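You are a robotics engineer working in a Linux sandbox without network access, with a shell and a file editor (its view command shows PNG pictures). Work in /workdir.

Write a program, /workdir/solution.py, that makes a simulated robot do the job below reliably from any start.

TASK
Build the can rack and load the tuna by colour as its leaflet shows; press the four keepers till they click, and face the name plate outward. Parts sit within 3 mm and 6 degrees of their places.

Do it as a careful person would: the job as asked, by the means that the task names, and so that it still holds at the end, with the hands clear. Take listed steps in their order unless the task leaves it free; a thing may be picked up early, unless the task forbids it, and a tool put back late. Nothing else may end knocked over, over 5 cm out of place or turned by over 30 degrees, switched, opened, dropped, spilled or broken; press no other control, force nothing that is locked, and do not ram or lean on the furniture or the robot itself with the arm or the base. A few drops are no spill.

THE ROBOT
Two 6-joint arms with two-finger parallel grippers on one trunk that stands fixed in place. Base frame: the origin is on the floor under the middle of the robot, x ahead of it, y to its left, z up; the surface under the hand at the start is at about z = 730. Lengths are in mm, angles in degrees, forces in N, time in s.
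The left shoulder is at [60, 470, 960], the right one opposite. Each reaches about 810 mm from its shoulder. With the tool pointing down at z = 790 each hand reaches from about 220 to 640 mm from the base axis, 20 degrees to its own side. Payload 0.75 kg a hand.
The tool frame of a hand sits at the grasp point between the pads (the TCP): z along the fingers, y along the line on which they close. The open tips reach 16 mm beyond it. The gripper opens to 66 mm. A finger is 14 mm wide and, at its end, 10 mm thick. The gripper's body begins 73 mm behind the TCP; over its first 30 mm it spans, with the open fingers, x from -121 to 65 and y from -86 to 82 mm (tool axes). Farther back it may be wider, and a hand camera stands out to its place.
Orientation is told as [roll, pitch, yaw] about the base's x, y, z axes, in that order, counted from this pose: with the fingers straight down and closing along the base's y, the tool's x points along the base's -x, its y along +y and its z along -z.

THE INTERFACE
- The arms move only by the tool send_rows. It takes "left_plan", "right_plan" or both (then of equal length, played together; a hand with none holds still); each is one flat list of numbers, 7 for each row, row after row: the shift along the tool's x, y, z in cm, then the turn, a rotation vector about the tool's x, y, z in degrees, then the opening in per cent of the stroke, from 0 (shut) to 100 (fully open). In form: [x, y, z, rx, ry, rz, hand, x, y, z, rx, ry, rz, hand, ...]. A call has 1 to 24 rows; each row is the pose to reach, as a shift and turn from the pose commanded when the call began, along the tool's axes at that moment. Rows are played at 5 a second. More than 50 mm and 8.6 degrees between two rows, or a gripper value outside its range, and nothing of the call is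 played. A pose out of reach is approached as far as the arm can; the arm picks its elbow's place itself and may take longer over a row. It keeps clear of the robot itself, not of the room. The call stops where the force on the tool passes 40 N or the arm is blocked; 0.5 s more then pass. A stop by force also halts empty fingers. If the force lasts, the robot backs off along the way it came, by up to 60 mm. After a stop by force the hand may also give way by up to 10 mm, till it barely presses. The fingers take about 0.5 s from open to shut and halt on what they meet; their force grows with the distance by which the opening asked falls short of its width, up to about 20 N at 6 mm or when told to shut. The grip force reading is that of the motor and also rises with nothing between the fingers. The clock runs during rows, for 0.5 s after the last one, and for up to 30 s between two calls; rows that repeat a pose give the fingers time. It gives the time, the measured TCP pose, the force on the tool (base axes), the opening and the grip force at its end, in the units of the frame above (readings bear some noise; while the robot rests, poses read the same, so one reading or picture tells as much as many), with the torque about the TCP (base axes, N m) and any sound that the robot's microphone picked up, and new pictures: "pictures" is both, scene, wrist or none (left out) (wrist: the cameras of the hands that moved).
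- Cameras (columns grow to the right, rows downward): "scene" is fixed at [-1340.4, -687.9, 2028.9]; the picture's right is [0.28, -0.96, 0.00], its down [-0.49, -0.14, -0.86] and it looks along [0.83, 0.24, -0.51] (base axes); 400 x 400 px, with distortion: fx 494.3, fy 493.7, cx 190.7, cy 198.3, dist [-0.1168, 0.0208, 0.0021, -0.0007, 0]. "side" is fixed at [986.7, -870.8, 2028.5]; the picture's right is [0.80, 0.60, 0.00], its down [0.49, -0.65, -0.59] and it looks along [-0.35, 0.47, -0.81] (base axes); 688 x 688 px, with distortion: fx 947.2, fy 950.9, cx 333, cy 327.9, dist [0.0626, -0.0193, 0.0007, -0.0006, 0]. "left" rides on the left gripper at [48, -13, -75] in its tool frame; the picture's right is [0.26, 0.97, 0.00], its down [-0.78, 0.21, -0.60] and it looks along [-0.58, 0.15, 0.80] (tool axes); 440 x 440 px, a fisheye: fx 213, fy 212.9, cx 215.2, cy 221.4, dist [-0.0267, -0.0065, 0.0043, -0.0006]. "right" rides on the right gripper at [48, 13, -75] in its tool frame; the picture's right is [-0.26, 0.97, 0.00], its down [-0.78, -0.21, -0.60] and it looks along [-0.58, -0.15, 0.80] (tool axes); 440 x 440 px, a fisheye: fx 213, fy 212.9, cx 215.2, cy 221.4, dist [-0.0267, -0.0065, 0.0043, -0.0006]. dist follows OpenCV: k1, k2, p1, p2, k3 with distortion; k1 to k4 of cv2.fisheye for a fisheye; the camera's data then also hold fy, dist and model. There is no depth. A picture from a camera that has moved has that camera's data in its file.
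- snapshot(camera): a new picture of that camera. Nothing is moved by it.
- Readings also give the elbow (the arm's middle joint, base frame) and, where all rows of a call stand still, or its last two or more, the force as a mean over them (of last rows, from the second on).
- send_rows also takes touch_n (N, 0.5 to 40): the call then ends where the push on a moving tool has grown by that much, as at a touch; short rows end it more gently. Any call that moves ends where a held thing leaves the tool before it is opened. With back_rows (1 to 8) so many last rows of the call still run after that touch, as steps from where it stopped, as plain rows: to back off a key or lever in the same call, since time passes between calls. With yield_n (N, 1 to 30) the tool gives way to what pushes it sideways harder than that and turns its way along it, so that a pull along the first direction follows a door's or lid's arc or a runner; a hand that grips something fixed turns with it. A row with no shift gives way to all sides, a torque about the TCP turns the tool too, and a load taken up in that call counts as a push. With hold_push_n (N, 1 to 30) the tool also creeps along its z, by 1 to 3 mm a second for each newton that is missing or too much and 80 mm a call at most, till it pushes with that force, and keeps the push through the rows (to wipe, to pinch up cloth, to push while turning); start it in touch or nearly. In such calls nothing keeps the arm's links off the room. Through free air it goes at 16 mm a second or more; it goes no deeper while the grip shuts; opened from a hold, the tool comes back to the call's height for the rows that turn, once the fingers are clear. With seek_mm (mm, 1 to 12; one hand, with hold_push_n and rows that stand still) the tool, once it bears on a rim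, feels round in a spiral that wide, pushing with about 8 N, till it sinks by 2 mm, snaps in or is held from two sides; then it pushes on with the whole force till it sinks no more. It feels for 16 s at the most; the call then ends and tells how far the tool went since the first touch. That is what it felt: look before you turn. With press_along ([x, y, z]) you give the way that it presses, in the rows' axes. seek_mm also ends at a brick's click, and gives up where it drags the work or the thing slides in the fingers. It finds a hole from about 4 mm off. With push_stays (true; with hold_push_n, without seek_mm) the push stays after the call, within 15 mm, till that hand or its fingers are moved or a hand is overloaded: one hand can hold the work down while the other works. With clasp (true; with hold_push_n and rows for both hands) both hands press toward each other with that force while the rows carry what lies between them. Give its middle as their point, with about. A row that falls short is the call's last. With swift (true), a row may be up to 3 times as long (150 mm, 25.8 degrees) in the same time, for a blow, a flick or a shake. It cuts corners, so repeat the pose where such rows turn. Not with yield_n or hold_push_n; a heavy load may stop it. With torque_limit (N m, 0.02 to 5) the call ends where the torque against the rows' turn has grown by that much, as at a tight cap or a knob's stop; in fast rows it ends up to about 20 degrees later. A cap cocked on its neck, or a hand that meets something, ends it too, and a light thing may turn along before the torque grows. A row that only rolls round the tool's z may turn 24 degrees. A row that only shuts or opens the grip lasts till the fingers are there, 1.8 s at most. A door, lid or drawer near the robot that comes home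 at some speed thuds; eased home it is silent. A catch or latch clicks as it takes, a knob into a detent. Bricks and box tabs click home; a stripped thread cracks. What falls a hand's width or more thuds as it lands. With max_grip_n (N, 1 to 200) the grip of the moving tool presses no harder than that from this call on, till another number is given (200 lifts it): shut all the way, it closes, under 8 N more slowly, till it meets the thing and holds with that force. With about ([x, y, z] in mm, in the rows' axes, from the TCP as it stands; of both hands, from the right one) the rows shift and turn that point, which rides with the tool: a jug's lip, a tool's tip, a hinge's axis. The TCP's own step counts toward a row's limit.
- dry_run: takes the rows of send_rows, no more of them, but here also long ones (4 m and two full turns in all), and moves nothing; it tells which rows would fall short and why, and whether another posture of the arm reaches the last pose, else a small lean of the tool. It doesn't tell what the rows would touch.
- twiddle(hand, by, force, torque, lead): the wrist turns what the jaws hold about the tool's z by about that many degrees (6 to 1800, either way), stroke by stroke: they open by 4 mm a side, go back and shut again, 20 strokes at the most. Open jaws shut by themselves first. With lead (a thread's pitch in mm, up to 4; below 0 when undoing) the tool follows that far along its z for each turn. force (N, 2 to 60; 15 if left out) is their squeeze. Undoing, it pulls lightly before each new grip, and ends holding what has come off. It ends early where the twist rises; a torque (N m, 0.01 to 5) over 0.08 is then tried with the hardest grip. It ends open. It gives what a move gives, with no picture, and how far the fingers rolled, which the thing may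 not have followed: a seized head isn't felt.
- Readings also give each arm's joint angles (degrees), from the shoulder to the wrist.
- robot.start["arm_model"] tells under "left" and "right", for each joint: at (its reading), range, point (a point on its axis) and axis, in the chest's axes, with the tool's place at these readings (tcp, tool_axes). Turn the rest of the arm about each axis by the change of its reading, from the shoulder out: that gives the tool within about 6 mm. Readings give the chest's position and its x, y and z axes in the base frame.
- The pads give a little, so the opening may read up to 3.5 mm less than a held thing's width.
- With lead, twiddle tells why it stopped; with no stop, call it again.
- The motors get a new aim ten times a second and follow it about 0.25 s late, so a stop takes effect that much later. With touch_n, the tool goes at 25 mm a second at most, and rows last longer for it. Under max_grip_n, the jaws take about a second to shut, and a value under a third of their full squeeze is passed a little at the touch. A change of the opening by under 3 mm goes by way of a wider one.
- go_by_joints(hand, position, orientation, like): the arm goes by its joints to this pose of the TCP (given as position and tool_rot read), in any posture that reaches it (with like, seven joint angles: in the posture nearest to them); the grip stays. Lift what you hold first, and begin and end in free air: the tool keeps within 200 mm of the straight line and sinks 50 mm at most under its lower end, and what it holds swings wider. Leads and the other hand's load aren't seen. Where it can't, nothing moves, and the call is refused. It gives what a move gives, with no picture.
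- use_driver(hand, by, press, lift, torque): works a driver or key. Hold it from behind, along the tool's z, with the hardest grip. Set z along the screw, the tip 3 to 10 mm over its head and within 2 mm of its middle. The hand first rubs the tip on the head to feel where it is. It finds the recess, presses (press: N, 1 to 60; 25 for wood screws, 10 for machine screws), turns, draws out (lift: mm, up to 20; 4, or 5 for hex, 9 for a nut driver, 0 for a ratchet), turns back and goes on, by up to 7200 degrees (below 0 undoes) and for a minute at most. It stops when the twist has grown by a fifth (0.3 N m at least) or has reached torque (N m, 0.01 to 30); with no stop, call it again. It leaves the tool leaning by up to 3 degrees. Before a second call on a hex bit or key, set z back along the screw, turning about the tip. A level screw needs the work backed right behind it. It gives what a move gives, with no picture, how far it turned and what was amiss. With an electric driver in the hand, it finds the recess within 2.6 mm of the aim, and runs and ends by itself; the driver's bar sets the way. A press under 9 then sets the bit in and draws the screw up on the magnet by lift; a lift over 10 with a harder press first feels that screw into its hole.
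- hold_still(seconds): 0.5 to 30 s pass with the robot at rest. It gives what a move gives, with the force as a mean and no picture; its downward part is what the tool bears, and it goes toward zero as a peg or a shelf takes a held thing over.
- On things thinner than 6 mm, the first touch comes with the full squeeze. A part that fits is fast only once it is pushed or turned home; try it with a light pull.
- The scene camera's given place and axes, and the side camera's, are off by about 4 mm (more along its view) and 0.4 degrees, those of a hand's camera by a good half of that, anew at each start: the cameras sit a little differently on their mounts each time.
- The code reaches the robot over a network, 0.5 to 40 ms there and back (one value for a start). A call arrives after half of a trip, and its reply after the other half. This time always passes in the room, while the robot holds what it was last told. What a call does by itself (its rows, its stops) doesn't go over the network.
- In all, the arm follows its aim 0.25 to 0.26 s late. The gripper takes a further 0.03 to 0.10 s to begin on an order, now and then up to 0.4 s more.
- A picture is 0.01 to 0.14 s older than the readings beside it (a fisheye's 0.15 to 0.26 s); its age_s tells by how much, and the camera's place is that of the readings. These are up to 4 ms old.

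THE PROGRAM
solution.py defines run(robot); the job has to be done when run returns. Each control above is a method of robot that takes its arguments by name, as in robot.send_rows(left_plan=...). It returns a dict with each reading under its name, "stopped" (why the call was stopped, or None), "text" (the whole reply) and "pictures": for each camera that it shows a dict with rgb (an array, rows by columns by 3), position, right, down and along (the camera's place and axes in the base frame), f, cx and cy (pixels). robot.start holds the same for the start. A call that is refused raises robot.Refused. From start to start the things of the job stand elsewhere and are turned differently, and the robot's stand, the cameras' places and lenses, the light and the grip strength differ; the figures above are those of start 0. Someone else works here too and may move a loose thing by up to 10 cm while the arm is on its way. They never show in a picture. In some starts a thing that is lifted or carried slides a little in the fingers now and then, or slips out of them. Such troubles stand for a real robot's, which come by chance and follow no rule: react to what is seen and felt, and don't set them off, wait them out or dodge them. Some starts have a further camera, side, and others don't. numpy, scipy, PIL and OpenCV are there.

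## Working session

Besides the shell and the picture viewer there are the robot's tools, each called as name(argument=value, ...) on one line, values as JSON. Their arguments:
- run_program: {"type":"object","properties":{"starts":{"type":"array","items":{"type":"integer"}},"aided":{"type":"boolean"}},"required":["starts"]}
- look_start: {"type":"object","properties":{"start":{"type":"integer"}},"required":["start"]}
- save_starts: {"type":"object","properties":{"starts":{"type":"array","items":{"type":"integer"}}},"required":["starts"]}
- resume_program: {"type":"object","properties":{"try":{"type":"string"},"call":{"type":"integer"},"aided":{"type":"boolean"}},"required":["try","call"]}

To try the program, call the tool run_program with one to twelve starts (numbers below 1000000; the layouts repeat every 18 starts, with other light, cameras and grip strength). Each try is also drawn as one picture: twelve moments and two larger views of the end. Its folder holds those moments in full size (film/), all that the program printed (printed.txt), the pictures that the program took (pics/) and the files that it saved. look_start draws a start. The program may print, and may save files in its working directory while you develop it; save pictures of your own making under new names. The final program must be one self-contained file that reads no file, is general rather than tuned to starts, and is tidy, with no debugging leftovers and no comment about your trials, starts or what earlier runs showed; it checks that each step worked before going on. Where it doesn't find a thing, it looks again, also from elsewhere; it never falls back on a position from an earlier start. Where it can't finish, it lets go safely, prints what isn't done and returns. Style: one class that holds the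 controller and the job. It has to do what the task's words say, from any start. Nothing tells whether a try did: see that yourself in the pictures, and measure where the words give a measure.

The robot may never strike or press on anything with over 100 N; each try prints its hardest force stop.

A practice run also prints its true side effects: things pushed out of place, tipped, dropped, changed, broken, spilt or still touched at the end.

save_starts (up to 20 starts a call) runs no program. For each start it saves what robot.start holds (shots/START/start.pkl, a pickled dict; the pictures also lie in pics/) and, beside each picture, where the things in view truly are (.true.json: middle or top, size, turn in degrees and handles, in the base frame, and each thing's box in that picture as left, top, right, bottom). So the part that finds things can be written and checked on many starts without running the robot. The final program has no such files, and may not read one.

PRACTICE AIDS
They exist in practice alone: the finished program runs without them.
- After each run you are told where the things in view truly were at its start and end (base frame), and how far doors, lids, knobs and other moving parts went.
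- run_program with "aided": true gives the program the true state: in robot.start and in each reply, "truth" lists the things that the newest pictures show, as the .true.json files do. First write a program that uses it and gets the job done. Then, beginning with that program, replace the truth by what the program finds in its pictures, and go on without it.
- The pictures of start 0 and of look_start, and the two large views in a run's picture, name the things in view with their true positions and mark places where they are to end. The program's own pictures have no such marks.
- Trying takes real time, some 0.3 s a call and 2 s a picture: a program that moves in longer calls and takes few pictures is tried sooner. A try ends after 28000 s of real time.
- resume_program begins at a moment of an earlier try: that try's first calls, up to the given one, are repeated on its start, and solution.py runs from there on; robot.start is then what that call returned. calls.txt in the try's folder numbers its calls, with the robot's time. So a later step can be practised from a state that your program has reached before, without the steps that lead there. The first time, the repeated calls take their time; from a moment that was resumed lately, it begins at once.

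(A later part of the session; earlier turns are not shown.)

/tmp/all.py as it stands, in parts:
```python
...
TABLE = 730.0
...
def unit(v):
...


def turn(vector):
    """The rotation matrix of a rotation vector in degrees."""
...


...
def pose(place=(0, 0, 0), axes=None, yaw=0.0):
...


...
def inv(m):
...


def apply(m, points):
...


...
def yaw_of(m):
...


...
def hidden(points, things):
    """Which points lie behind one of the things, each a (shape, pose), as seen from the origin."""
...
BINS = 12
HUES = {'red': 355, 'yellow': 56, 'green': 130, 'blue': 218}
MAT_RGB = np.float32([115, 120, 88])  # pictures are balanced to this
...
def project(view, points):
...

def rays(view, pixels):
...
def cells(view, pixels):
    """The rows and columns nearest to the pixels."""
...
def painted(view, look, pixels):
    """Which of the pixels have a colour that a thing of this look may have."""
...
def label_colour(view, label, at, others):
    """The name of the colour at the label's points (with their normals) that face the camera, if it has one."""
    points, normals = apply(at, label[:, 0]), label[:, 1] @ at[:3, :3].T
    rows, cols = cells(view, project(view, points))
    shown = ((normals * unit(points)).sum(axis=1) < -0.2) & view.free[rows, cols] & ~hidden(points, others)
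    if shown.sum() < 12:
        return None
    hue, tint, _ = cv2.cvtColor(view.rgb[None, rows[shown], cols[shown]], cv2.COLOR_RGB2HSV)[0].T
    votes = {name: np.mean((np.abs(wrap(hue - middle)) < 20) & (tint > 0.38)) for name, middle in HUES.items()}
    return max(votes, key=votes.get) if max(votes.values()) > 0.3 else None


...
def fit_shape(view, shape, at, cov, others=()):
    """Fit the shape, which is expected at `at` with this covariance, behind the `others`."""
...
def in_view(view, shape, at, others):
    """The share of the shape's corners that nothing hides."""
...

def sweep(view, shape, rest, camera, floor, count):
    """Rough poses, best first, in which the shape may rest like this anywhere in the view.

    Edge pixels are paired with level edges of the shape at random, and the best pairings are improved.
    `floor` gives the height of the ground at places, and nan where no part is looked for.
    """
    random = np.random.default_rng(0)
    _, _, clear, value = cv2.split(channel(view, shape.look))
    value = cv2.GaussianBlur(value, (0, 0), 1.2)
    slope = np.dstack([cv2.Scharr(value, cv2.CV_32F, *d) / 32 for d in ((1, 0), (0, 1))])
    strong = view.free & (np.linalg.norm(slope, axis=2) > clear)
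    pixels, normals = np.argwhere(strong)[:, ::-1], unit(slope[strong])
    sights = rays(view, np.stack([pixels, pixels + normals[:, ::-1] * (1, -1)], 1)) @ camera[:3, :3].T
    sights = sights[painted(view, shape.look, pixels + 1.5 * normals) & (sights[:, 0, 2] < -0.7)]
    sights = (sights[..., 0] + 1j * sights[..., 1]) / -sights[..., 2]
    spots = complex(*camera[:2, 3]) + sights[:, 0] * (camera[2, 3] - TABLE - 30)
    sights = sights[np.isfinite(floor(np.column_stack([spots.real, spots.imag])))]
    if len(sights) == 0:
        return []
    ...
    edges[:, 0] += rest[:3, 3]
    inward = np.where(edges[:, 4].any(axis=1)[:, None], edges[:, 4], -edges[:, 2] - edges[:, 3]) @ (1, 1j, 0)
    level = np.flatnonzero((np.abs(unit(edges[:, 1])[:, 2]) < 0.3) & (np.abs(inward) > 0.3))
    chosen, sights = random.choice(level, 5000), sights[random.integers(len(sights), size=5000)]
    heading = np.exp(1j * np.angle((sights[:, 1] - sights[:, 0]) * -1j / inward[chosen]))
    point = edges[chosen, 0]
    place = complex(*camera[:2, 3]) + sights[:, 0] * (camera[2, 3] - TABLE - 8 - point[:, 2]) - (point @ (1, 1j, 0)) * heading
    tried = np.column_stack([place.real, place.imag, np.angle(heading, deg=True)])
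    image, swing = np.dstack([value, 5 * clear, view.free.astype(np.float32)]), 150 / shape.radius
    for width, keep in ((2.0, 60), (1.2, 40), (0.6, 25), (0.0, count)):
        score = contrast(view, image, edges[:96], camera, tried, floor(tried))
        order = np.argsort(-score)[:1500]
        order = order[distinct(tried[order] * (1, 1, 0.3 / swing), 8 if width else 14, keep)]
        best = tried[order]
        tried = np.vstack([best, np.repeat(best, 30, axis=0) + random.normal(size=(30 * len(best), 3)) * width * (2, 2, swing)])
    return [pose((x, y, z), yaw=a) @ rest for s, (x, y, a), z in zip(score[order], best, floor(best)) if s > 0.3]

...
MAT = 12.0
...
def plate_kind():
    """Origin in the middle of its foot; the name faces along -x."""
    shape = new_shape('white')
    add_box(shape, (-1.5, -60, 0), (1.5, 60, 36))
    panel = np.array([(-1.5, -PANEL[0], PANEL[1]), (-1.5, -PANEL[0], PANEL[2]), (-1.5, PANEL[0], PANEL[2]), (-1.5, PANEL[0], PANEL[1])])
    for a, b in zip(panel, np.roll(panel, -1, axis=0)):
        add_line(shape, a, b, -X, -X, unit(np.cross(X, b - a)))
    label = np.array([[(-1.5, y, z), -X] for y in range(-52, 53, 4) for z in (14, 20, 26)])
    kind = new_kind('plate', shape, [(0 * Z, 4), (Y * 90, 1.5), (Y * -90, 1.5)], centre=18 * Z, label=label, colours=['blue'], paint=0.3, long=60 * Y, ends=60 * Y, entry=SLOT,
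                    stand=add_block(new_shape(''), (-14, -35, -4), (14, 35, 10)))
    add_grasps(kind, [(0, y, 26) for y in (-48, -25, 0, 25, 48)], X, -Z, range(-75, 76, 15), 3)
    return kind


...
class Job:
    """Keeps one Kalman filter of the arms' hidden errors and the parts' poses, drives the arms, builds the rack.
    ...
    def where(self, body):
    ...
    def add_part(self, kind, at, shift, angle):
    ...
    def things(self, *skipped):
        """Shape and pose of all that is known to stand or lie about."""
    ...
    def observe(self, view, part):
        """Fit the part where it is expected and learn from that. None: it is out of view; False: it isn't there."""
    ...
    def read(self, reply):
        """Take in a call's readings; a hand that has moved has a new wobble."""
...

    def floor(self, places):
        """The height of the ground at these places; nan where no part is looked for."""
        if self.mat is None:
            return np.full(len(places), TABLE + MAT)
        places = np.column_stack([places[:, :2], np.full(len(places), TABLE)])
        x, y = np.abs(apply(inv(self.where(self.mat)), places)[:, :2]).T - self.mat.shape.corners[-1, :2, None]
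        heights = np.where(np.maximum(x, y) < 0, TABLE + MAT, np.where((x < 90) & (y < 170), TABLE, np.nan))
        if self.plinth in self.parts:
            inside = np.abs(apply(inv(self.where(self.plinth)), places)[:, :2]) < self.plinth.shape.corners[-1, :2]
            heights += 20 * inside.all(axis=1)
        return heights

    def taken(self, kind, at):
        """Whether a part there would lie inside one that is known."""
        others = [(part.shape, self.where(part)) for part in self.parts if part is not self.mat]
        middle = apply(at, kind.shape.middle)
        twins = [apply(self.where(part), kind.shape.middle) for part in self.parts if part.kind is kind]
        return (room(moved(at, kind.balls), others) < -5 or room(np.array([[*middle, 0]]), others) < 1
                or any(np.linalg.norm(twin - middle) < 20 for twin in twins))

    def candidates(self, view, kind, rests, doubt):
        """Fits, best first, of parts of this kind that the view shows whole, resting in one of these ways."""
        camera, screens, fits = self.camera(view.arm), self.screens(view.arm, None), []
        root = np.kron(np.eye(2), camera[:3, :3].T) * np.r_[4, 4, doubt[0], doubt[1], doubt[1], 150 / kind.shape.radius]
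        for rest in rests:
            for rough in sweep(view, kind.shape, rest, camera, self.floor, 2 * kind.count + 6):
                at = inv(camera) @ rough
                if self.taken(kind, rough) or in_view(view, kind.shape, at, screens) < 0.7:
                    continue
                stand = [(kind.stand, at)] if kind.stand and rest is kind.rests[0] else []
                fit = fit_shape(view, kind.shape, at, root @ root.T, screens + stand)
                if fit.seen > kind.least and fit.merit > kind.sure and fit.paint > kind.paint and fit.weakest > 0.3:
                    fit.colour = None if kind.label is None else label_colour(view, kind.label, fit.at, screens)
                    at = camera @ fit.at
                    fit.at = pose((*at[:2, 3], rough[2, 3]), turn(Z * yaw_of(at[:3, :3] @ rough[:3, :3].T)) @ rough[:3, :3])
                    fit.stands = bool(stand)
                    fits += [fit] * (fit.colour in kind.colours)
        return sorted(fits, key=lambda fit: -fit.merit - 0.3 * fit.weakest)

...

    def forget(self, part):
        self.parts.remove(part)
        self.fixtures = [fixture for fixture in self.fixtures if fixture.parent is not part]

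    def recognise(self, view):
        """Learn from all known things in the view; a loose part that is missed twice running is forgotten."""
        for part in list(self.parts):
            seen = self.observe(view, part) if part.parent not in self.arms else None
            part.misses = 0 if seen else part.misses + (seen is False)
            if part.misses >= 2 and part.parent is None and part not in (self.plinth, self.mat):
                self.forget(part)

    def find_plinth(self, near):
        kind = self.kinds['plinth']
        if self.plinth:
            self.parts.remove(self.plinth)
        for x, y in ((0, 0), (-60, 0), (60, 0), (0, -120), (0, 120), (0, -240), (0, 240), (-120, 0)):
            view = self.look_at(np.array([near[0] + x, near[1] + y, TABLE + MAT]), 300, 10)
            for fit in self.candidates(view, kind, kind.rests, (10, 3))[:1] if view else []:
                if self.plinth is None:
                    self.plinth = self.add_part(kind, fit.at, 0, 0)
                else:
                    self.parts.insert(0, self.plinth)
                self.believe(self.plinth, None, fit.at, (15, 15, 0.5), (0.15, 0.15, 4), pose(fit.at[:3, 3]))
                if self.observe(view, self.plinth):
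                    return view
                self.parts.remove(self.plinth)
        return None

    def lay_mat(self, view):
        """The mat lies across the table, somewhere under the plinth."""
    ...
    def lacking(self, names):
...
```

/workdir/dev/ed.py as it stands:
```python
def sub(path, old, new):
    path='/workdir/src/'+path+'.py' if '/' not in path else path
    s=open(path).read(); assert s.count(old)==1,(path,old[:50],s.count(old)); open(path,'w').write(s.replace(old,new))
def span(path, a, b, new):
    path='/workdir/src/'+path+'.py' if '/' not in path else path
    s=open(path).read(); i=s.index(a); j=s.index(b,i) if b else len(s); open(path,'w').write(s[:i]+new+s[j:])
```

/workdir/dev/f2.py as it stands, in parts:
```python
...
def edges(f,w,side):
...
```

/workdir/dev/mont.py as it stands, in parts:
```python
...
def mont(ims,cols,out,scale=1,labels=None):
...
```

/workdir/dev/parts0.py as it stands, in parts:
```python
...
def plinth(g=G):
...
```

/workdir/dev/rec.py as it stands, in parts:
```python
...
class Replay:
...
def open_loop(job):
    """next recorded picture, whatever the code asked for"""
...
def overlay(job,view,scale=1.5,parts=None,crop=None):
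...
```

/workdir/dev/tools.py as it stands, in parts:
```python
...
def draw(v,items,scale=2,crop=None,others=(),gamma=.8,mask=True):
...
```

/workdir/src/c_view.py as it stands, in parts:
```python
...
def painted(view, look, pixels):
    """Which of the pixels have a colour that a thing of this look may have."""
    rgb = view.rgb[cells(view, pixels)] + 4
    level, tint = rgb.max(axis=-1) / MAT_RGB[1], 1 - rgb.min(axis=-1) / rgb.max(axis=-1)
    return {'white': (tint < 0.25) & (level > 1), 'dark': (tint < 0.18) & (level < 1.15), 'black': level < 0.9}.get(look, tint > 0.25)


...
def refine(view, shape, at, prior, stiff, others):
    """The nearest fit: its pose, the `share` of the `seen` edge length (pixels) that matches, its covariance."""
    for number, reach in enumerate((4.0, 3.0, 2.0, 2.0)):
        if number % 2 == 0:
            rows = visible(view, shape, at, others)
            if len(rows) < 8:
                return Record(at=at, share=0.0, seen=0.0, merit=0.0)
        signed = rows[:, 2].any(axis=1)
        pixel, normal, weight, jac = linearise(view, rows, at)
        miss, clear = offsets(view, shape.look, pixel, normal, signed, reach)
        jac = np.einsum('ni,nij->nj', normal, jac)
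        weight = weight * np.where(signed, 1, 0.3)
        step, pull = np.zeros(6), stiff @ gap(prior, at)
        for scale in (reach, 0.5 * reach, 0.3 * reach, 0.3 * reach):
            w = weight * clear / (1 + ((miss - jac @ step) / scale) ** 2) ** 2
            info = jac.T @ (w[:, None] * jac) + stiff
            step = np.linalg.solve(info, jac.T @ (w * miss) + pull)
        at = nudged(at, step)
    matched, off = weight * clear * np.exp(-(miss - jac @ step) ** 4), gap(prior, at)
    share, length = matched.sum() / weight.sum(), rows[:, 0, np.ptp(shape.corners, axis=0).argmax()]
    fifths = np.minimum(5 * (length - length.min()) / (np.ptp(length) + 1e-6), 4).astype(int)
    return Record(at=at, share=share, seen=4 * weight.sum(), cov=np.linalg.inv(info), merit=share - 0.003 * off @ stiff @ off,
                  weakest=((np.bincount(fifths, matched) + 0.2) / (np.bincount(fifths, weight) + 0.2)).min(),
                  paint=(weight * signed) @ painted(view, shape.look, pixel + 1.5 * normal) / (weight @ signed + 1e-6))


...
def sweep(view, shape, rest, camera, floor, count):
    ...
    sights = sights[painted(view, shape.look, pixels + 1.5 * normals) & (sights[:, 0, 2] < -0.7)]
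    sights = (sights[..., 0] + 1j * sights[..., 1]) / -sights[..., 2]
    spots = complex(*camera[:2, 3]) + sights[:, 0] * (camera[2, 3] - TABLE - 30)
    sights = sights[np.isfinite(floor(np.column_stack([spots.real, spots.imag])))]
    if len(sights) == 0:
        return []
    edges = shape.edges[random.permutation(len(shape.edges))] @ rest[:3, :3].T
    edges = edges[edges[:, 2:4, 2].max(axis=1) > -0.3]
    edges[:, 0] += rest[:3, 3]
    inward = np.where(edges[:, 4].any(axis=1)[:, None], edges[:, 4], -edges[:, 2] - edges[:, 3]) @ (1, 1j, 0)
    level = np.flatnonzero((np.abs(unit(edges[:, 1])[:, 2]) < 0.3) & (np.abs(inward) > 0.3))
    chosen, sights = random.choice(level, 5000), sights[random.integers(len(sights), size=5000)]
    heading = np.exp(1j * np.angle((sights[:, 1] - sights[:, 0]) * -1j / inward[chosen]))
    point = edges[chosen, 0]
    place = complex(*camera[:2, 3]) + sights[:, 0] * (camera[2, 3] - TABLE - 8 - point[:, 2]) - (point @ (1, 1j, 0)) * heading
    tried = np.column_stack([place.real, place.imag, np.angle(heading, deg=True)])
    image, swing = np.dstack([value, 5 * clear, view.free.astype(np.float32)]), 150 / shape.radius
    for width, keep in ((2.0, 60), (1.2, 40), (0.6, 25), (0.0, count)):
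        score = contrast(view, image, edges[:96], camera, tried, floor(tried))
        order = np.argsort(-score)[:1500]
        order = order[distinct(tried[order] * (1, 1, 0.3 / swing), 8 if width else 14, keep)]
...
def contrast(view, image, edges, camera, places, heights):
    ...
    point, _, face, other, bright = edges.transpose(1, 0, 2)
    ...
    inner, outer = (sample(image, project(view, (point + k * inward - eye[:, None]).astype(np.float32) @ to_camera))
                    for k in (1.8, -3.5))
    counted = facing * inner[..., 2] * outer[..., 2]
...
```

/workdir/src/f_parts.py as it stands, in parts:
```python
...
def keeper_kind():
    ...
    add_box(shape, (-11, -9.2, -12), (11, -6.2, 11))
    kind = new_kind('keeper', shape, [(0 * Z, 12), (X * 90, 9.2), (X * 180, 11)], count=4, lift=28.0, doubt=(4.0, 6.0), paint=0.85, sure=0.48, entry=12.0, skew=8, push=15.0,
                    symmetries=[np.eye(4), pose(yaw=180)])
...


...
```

View /workdir/v/a.png

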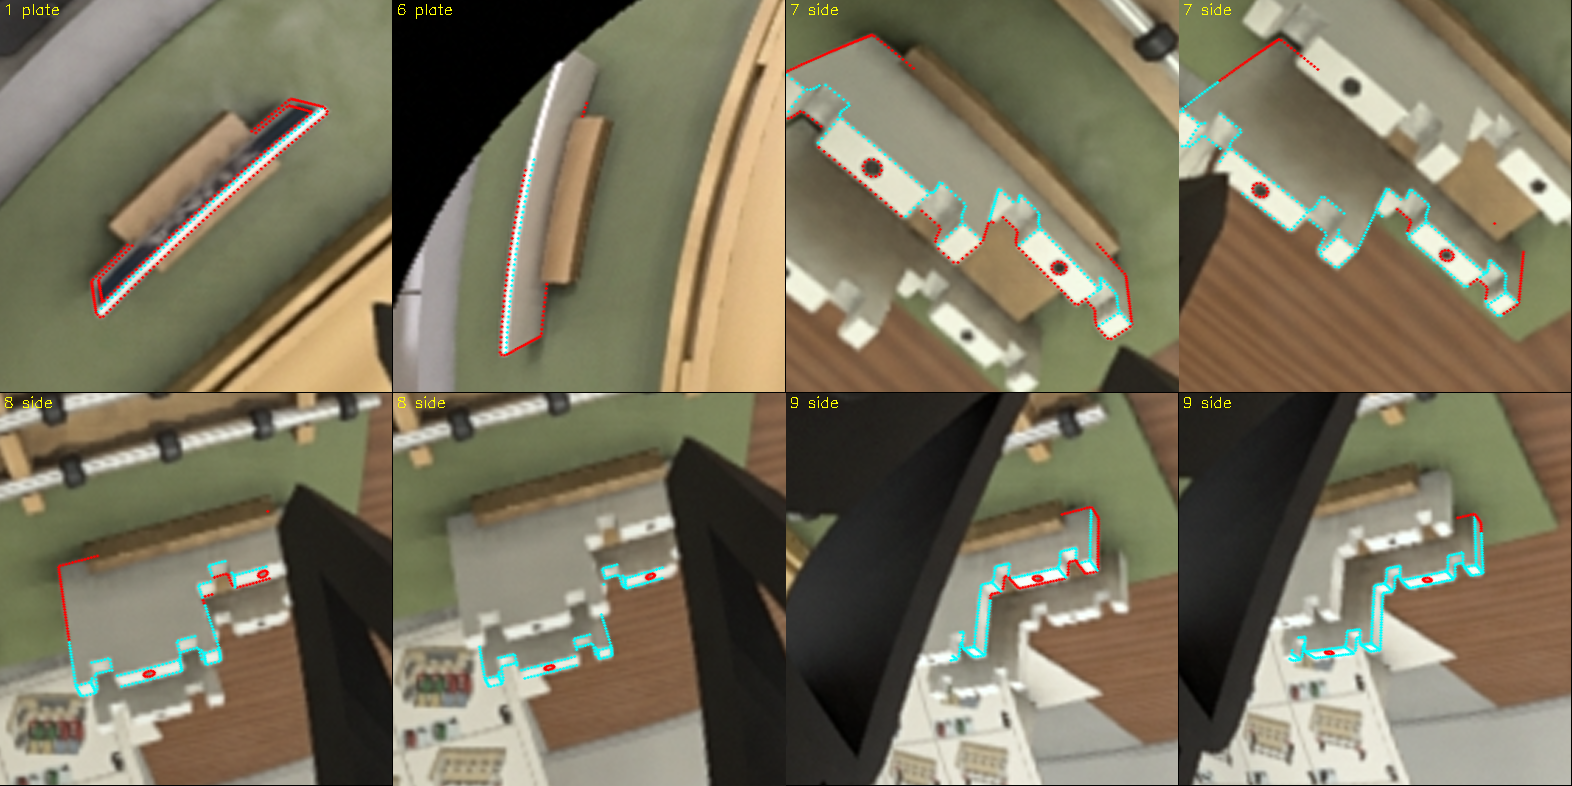

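```bash
cd /workdir; python - <<'EOF'
exec(open('dev/ed.py').read())
sub('c_view','''    edges[:, 0] += rest[:3, 3]
''','''    edges[:, 0] += rest[:3, 3]
    for top in (2, 3) if shape.look == 'white' else ():
        lit = (edges[:, top, 2] > 0.9) & (edges[:, 5 - top, 2] < 0.5)
        edges[lit, 2:] = np.stack([edges[lit, top], edges[lit, 5 - top], -edges[lit, 5 - top]], 1)
''')
sub('c_view','for k in (1.8, -3.5))','for k in (1.6, -3.5))')
EOF
OMP_NUM_THREADS=1 python dev/s5.py 011_start1 | sed 's/share.*sweep//';  OMP_NUM_THREADS=1 python dev/s5.py 011_start5| sed 's/share.*sweep//'
```

```text
1 plate -161 iv 1.00  [181. 181. 215. 215. 232.   3. 237. 193.]
2 plate -161 iv 0.50  [375. 353. 398. 362. 373. 283. 346. 380.]
6 plate -161 iv 0.88  [ 29. 497. 498.   2. 493. 493. 507. 507.]
6 side 28 iv 1.00  [211. 388. 442. 425. 522. 358. 485. 458.]
6 side 80 iv 1.00  [179. 416. 433. 412. 552. 388. 529. 449.]
7 side 28 iv 1.00  [  2.  22. 129. 258. 273. 282. 256. 271.]
7 side 80 iv 0.78  [ 52.  55.  92. 310. 226. 329. 210. 225.]
8 side 28 iv 0.50  [162. 195. 161. 204.  79. 247. 162. 165.]
9 side 28 iv 1.00  [294. 294. 230. 272. 255. 344. 282. 306.]
9 side 80 iv 1.00  [337. 337. 278. 313. 304. 394. 323. 350.]
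10 side 28 iv 1.00  [  2.  21.  52.  46. 274.  28. 221. 113.]
10 side 80 iv 1.00  [ 51.  54.   2.  66. 282.  57. 248. 122.]
1 plate -161 iv 1.00  [  3. 231. 231. 230. 261. 181. 180. 212.]
6 plate -161 iv 0.50  [  7.  32. 258. 254. 507.  25. 515. 477.]
7 side 28 iv 1.00  [  5.  78. 273. 310.  21.  26.  49. 254.]
7 side 80 iv 1.00  [ 51. 130. 319. 349.  52.  55.  69. 270.]
8 side 28 iv 0.75  [203. 198. 166. 174. 197. 163. 377. 198.]
8 side 80 iv 0.75  [254. 250. 216. 223. 249. 214. 429. 242.]
9 side 28 iv 0.69  [463. 496. 205. 288. 464. 217. 465. 285.]
9 side 80 iv 0.91  [514. 543. 255. 339. 514. 265. 516. 326.]
10 side 80 iv 0.52  [  3. 281. 280.  49.  73. 161. 161. 288.]
```

```bash
cd /workdir; python - <<'EOF'
exec(open('dev/ed.py').read())
sub('c_view','''def sweep(view, shape, rest, camera, floor, count):
    """Rough poses, best first, in which the shape may rest like this anywhere in the view.''','''def uncovered(view, things):
    """The view's free pixels that show none of the things."""
    rows, cols = (np.arange(2, size, 4) for size in view.free.shape)
    covered = hidden(800 * rays(view, np.dstack(np.meshgrid(cols, rows)).reshape(-1, 2)), things)
    return view.free & (cv2.resize(covered.reshape(len(rows), -1).astype(np.uint8), view.free.shape[::-1]) == 0)


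def sweep(view, free, shape, rest, camera, floor, count):
    """Rough poses, best first, in which the shape may rest like this anywhere in the view's `free` pixels.''')
sub('c_view','strong = view.free & (np','strong = free & (np')
sub('c_view','5 * clear, view.free.astype','5 * clear, free.astype')
span('j3_find','    def floor(self','    def taken(','''    def floor(self, places, anywhere=True):
        """The height of the ground at these places; nan where no part is looked for, on the mat or anywhere near it."""
        if self.mat is None:
            return np.full(len(places), TABLE + MAT)
        places = np.column_stack([places[:, :2], np.full(len(places), TABLE)])
        on_mat = apply(inv(self.where(self.mat)), places)[:, :2]
        x, y = (np.abs(on_mat) - self.mat.shape.corners[-1, :2]).T
        beside = anywhere & (x < np.where(on_mat[:, 0] < 0, 30, 90)) & (y < 170)
        heights = np.where(np.maximum(x, y) < 0, TABLE + MAT, np.where(beside, TABLE, np.nan))
        if self.plinth in self.parts:
            inside = np.abs(apply(inv(self.where(self.plinth)), places)[:, :2]) < self.plinth.shape.corners[-1, :2]
            heights[inside.all(axis=1)] += 20 if anywhere else np.nan
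        return heights

''')
span('j3_find','    def candidates(','    def forget(','''    def candidates(self, view, kind, any_way, doubt):
        """Fits, best first, of parts of this kind that the view shows whole: in their stands, or lying any way."""
        camera, screens, fits = self.camera(view.arm), self.screens(view.arm, None), []
        root = np.kron(np.eye(2), camera[:3, :3].T) * np.r_[4, 4, doubt[0], doubt[1], doubt[1], 150 / kind.shape.radius]
        free = uncovered(view, [(part.shape, inv(camera) @ self.where(part)) for part in self.parts if part.kind.grasps])
        floor = functools.partial(self.floor, anywhere=any_way)
        for rest in kind.rests if any_way else kind.rests[:1]:
            for rough in sweep(view, free, kind.shape, rest, camera, floor, 2 * kind.count + 8):
                at = inv(camera) @ rough
                if self.taken(kind, rough) or in_view(view, kind.shape, at, screens) < 0.55:
                    continue
                stand = [(kind.stand, at)] if kind.stand and rest is kind.rests[0] else []
                fit = fit_shape(view, kind.shape, at, root @ root.T, screens + stand)
                if fit.seen > kind.least and fit.merit > kind.sure and fit.paint > kind.paint and fit.weakest > 0.3:
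                    fit.colour = None if kind.label is None else label_colour(view, kind.label, fit.at, screens + stand)
                    at = camera @ fit.at
                    fit.at = pose((*at[:2, 3], rough[2, 3]), turn(Z * yaw_of(at[:3, :3] @ rough[:3, :3].T)) @ rough[:3, :3])
                    fit.stands = bool(stand)
                    fits += [fit] * (fit.colour in kind.colours)
        return sorted(fits, key=lambda fit: -fit.merit - 0.3 * fit.weakest)

    def discover(self, view, kind, any_way=False):
        """Add the parts of this kind that the view shows and that are not known yet."""
        found = []
        for fit in self.candidates(view, kind, any_way or not kind.stand, kind.doubt):
            if not self.taken(kind, fit.at) and len(found) < kind.count:
                part = self.add_part(kind, fit.at, (8, 8, kind.doubt[0]), (kind.doubt[1], kind.doubt[1], 4))
                part.colour = fit.colour
                if fit.stands:
                    self.fixtures.append(Record(shape=kind.stand, parent=part, local=np.eye(4)))
                if self.observe(view, part):
                    found.append(part)
                else:
                    self.forget(part)
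        return found + self.discover(view, kind, any_way) if found and self.lacking([kind.name]) else found

''')
sub('j3_find','''            part.misses = 0 if seen else part.misses + (seen is False)
''','''            at = inv(self.camera(view.arm)) @ self.where(part)
            plain = seen is False and in_view(view, part.shape, at, self.screens(view.arm, part)) > 0.8 and np.linalg.norm(at[:3, 3]) < 340
            part.misses = 0 if seen else part.misses + plain
''')
sub('j3_find','self.candidates(view, kind, kind.rests, (10, 3))','self.candidates(view, kind, True, (10, 3))')
EOF
cat > dev/s4.py <<'EOF'
exec(open('/workdir/dev/tools.py').read()); exec(open('/workdir/dev/rec.py').read())
def what(job,p):
    r=inv(job.where(job.plinth))@job.where(p); return '%s%s(%.0f %.0f %.0f)%.2f'%(p.kind.name[:2],(p.colour or '')[:1].upper(),*r[:3,3],p.share)
N=int(sys.argv[1])
for run in sys.argv[2:]:
    t=time.time(); job=Job(Replay(run)); Job.look_at=lambda s,*a,**k: open_loop(s)
    view=job.find_plinth((0,0)); job.lay_mat(view); ims=[overlay(job,view,1)]; out=[]
    for i in range(N):
        view=open_loop(job); n0=list(job.parts); job.recognise(view); got=['-'+what(job,p) for p in n0 if p not in job.parts]
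        for kind in job.lacking(['rod','side','plate','can'])+[job.kinds['keeper']]: got+=[what(job,p) for p in job.discover(view,kind)]
        ims.append(overlay(job,view,1)); out+=['|%d'%(i+1)]+got
    print(run,'%.0fs'%(time.time()-t),*out,'LACK',[k.name for k in job.lacking(['rod','side','plate','can','keeper'])],flush=True)
mont([im[20:340,20:420] for im in ims],4,'/workdir/v/a.png')
EOF
cat > /tmp/c.py <<'EOF'
exec(open('/workdir/dev/tools.py').read()); exec(open('/workdir/dev/rec.py').read())
for run in ('011_start1','011_start5'):
    job=Job(Replay(run)); Job.look_at=lambda s,*a,**k: open_loop(s)
    view=job.find_plinth((0,0)); job.lay_mat(view); view=open_loop(job); job.observe(view,job.plinth); cam=job.camera(view.arm); K=job.kinds['plate']
    at=inv(cam)@job.where(job.plinth)@pose((-161,0,-16)); root=np.kron(np.eye(2),cam[:3,:3].T)*np.r_[4,4,2,1.5,1.5,2]; at=fit_shape(view,K.shape,at,root@root.T,[(K.stand,at)]).at
    pts=apply(at,K.label[:,0]); print(((K.label[:,1]@at[:3,:3].T)*unit(pts)).sum(1).mean()); print(view.rgb[cells(view,project(view,pts))][1::9].astype(int).tolist())
EOF
export OMP_NUM_THREADS=1; python /tmp/c.py & python dev/s4.py 10 011_start1 011_start5; wait
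```

```text
-0.3051621988433253
[[34, 43, 55], [36, 44, 56], [94, 89, 90], [116, 113, 111], [121, 116, 111], [78, 76, 77], [94, 90, 91], [47, 49, 57], [40, 49, 61]]
-0.3088478980061073
[[33, 43, 53], [35, 42, 51], [72, 69, 71], [107, 101, 95], [118, 111, 106], [99, 92, 87], [82, 75, 73], [46, 46, 51], [36, 45, 51]]
011_start1 82s |1 |2 caR(-162 -313 16)1.00 caB(-162 -251 16)0.98 caG(-161 -189 16)0.97 caR(-51 -251 17)0.88 caB(-51 -313 17)0.85 caG(-161 -375 16)0.99 ke(-184 -459 -22)0.77 |3 ke(-85 -442 -21)0.68 |4 caY(-53 -373 16)0.94 |5 caY(-53 -188 17)0.96 ke(42 -340 -9)0.74 ke(106 -430 -23)0.75 |6 si(28 281 -15)0.84 si(80 281 -15)0.78 |7 ro(-98 282 -3)0.79 ro(-58 282 -2)0.76 |8 ro(-137 282 -2)0.70 ro(-177 282 -3)0.71 |9 |10 LACK ['plate']
011_start5 90s |1 |2 caR(-162 -312 17)1.00 caB(-161 -251 17)0.99 caB(-51 -312 17)0.86 caY(-50 -189 17)0.82 caG(-160 -189 17)0.97 |3 caG(-160 -372 17)0.98 caY(-52 -372 17)0.84 |4 ke(38 -394 -9)0.60 ke(-76 -420 -23)0.48 |5 caR(-52 -251 17)1.00 |6 |7 ro(-97 287 -3)0.78 ro(-56 284 -2)0.71 si(29 283 -15)0.89 si(81 282 -16)0.80 |8 ro(-177 282 -2)0.72 ro(-137 282 -2)0.63 |9 |10 LACK ['plate', 'keeper']
```

```bash
cd /workdir; python - <<'EOF'
exec(open('dev/ed.py').read())
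sub('f_parts','for y in range(-52, 53, 4) for z in (14, 20, 26)]','for y in (-53, -50, -47, -44, 44, 47, 50, 53) for z in range(10, 30, 3)]')
sub('c_view',"HUES = {'red': 355, 'yellow': 56, 'green': 130, 'blue': 218}","HUES = {'red': (355, 0.38), 'yellow': (56, 0.38), 'green': (130, 0.38), 'blue': (218, 0.22)}  # with the least saturation")
sub('c_view',"(tint > 0.38)) for name, middle in HUES.items()}","(tint > least)) for name, (middle, least) in HUES.items()}")
EOF
cat > dev/s6.py <<'EOF'
exec(open('/workdir/dev/tools.py').read()); exec(open('/workdir/dev/rec.py').read())
job=Job(Replay(sys.argv[1])); Job.look_at=lambda s,*a,**k: open_loop(s)
view=job.find_plinth((0,0)); job.lay_mat(view); ims=[];labs=[]; K=job.kinds[sys.argv[3]]
for i in range(int(sys.argv[2])):
    view=open_loop(job); job.recognise(view)
    if i<5: job.discover(view,job.kinds['can'])
fits=[]; ff=fit_shape
def fit_shape(*a):
    f=ff(*a); fits.append(Record(**vars(f))); return f
job.candidates(view,K,not K.stand,K.doubt); view.rgb=view.rgb.clip(0,255)
for f in sorted(fits,key=lambda f:-f.merit)[:8]:
    r=inv(job.where(job.plinth))@job.camera(view.arm)@f.at
    print(r[:3,3].round(),r[2,:3].round(1),'merit %.2f share %.2f seen %.0f weak %.2f paint %.2f'%(f.merit,f.share,f.seen,f.weakest,f.paint))
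    c=project(view,apply(f.at,K.shape.middle)).astype(int).clip(45,395); ims.append(draw(view,[(K.shape,f.at)],4,(c[1]-45,c[1]+45,c[0]-45,c[0]+45),[],.8,False))
mont(ims,4,'/workdir/v/a.png')
EOF
OMP_NUM_THREADS=1 python dev/s6.py 011_start5 5 keeper
```

```text
[  37. -396.   -9.] [0.1 0.  1. ] merit 0.73 share 0.73 seen 164 weak 0.54 paint 0.70
[ 107. -241.  -10.] [0. 0. 1.] merit 0.72 share 0.72 seen 162 weak 0.42 paint 0.77
[  24. -223.   -8.] [ 0. -0.  1.] merit 0.71 share 0.71 seen 197 weak 0.48 paint 0.70
[  36. -396.   -7.] [-0.1 -0.   1. ] merit 0.70 share 0.70 seen 185 weak 0.57 paint 0.64
[ 105. -242.   -6.] [-0.1 -0.1  1. ] merit 0.68 share 0.69 seen 185 weak 0.43 paint 0.65
[  38. -395.  -10.] [ 0.  1. -0.] merit 0.61 share 0.62 seen 174 weak 0.35 paint 0.71
[  39. -401.   -6.] [-0.1 -0.  -1. ] merit 0.53 share 0.54 seen 165 weak 0.04 paint 0.83
[  37. -395.   -9.] [ 0.  1. -0.] merit 0.53 share 0.57 seen 177 weak 0.36 paint 0.70
```

View /workdir/v/a.png

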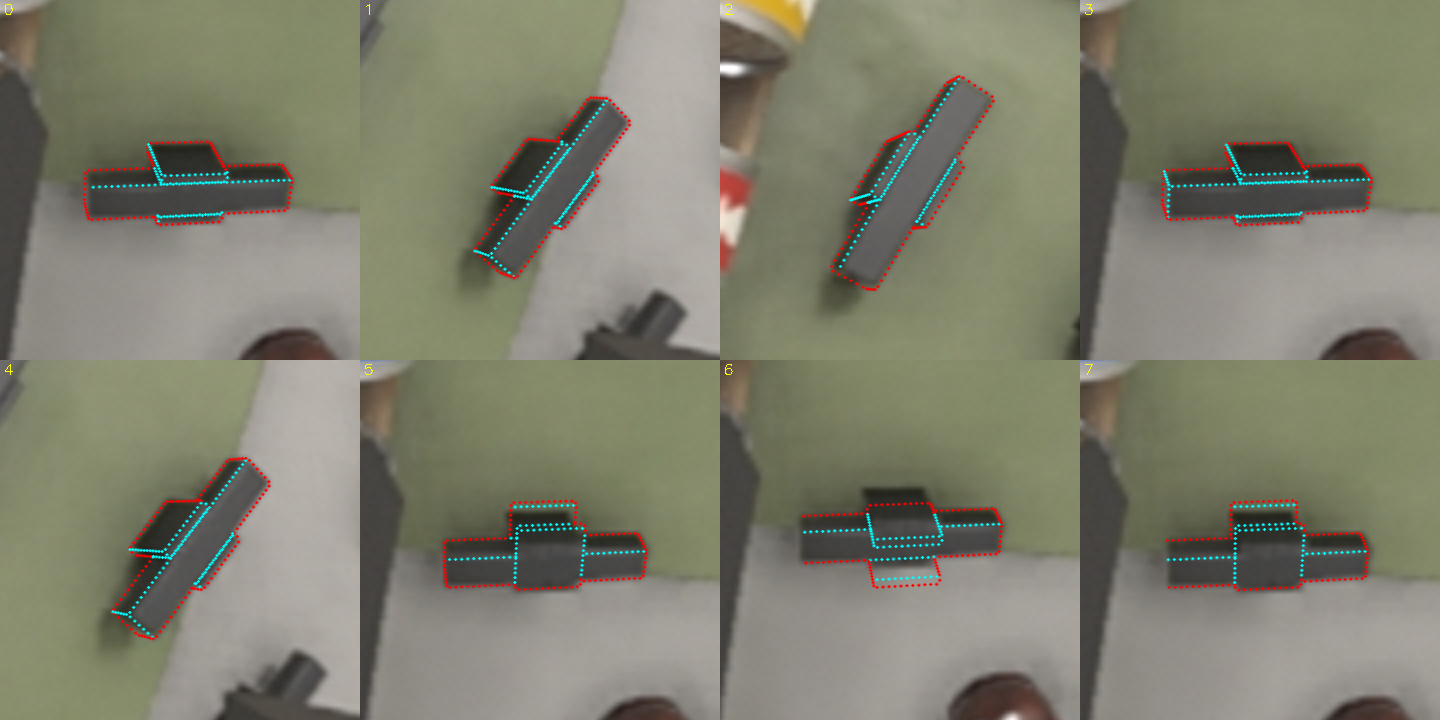

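```bash
cd /workdir; python - <<'EOF'
exec(open('dev/ed.py').read())
sub('c_view','painted(view, shape.look, pixel + 1.5 * normal) /',"painted(view, shape.look, pixel + (3 if shape.look == 'dark' else 1.5) * normal) /")
sub('c_view','rgb = view.rgb[cells(view, pixels)] + 4','rgb = view.rgb[cells(view, pixels)] + 8')
sub('f_parts','paint=0.85, sure=0.48,','paint=0.75, sure=0.5,')
EOF
export OMP_NUM_THREADS=1; python dev/s4.py 10 011_start1 & python dev/s4.py 10 011_start5; wait
```

```text
011_start1 95s |1 plB(-160 -0 -16)0.80 |2 caR(-162 -313 16)1.00 caB(-162 -251 16)0.98 caG(-161 -189 16)0.98 caR(-51 -251 17)0.88 caB(-51 -313 17)0.85 caG(-162 -375 16)0.99 ke(-184 -459 -22)0.78 |3 ke(-85 -442 -21)0.68 ke(-167 -401 -22)0.72 |4 caY(-53 -373 17)0.94 ke(-85 -420 -23)0.50 |5 caY(-53 -188 17)0.96 ke(42 -340 -9)0.75 ke(106 -429 -23)0.74 |6 si(28 281 -15)0.83 |7 ro(-98 282 -3)0.79 ro(-58 282 -2)0.75 si(80 281 -15)0.76 |8 ro(-137 282 -2)0.70 ro(-177 282 -3)0.70 |9 |10 LACK []
011_start5 100s |1 plB(-160 -1 -16)0.78 |2 caR(-162 -312 17)1.00 caB(-161 -251 17)0.99 caB(-51 -312 17)0.86 caY(-50 -189 17)0.82 caG(-160 -189 17)0.98 caY(-52 -374 17)0.81 |3 caG(-160 -373 17)0.99 ke(-209 -332 -11)0.55 |4 ke(-31 -409 -23)0.64 ke(38 -394 -9)0.60 |5 caR(-52 -251 17)1.00 ke(107 -241 -9)0.71 ke(24 -223 -8)0.70 |6 |7 ro(-97 287 -3)0.78 ro(-56 285 -2)0.73 si(29 283 -15)0.88 si(81 282 -16)0.80 |8 ro(-177 282 -2)0.72 ro(-137 283 -2)0.63 |9 |10 LACK []
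```

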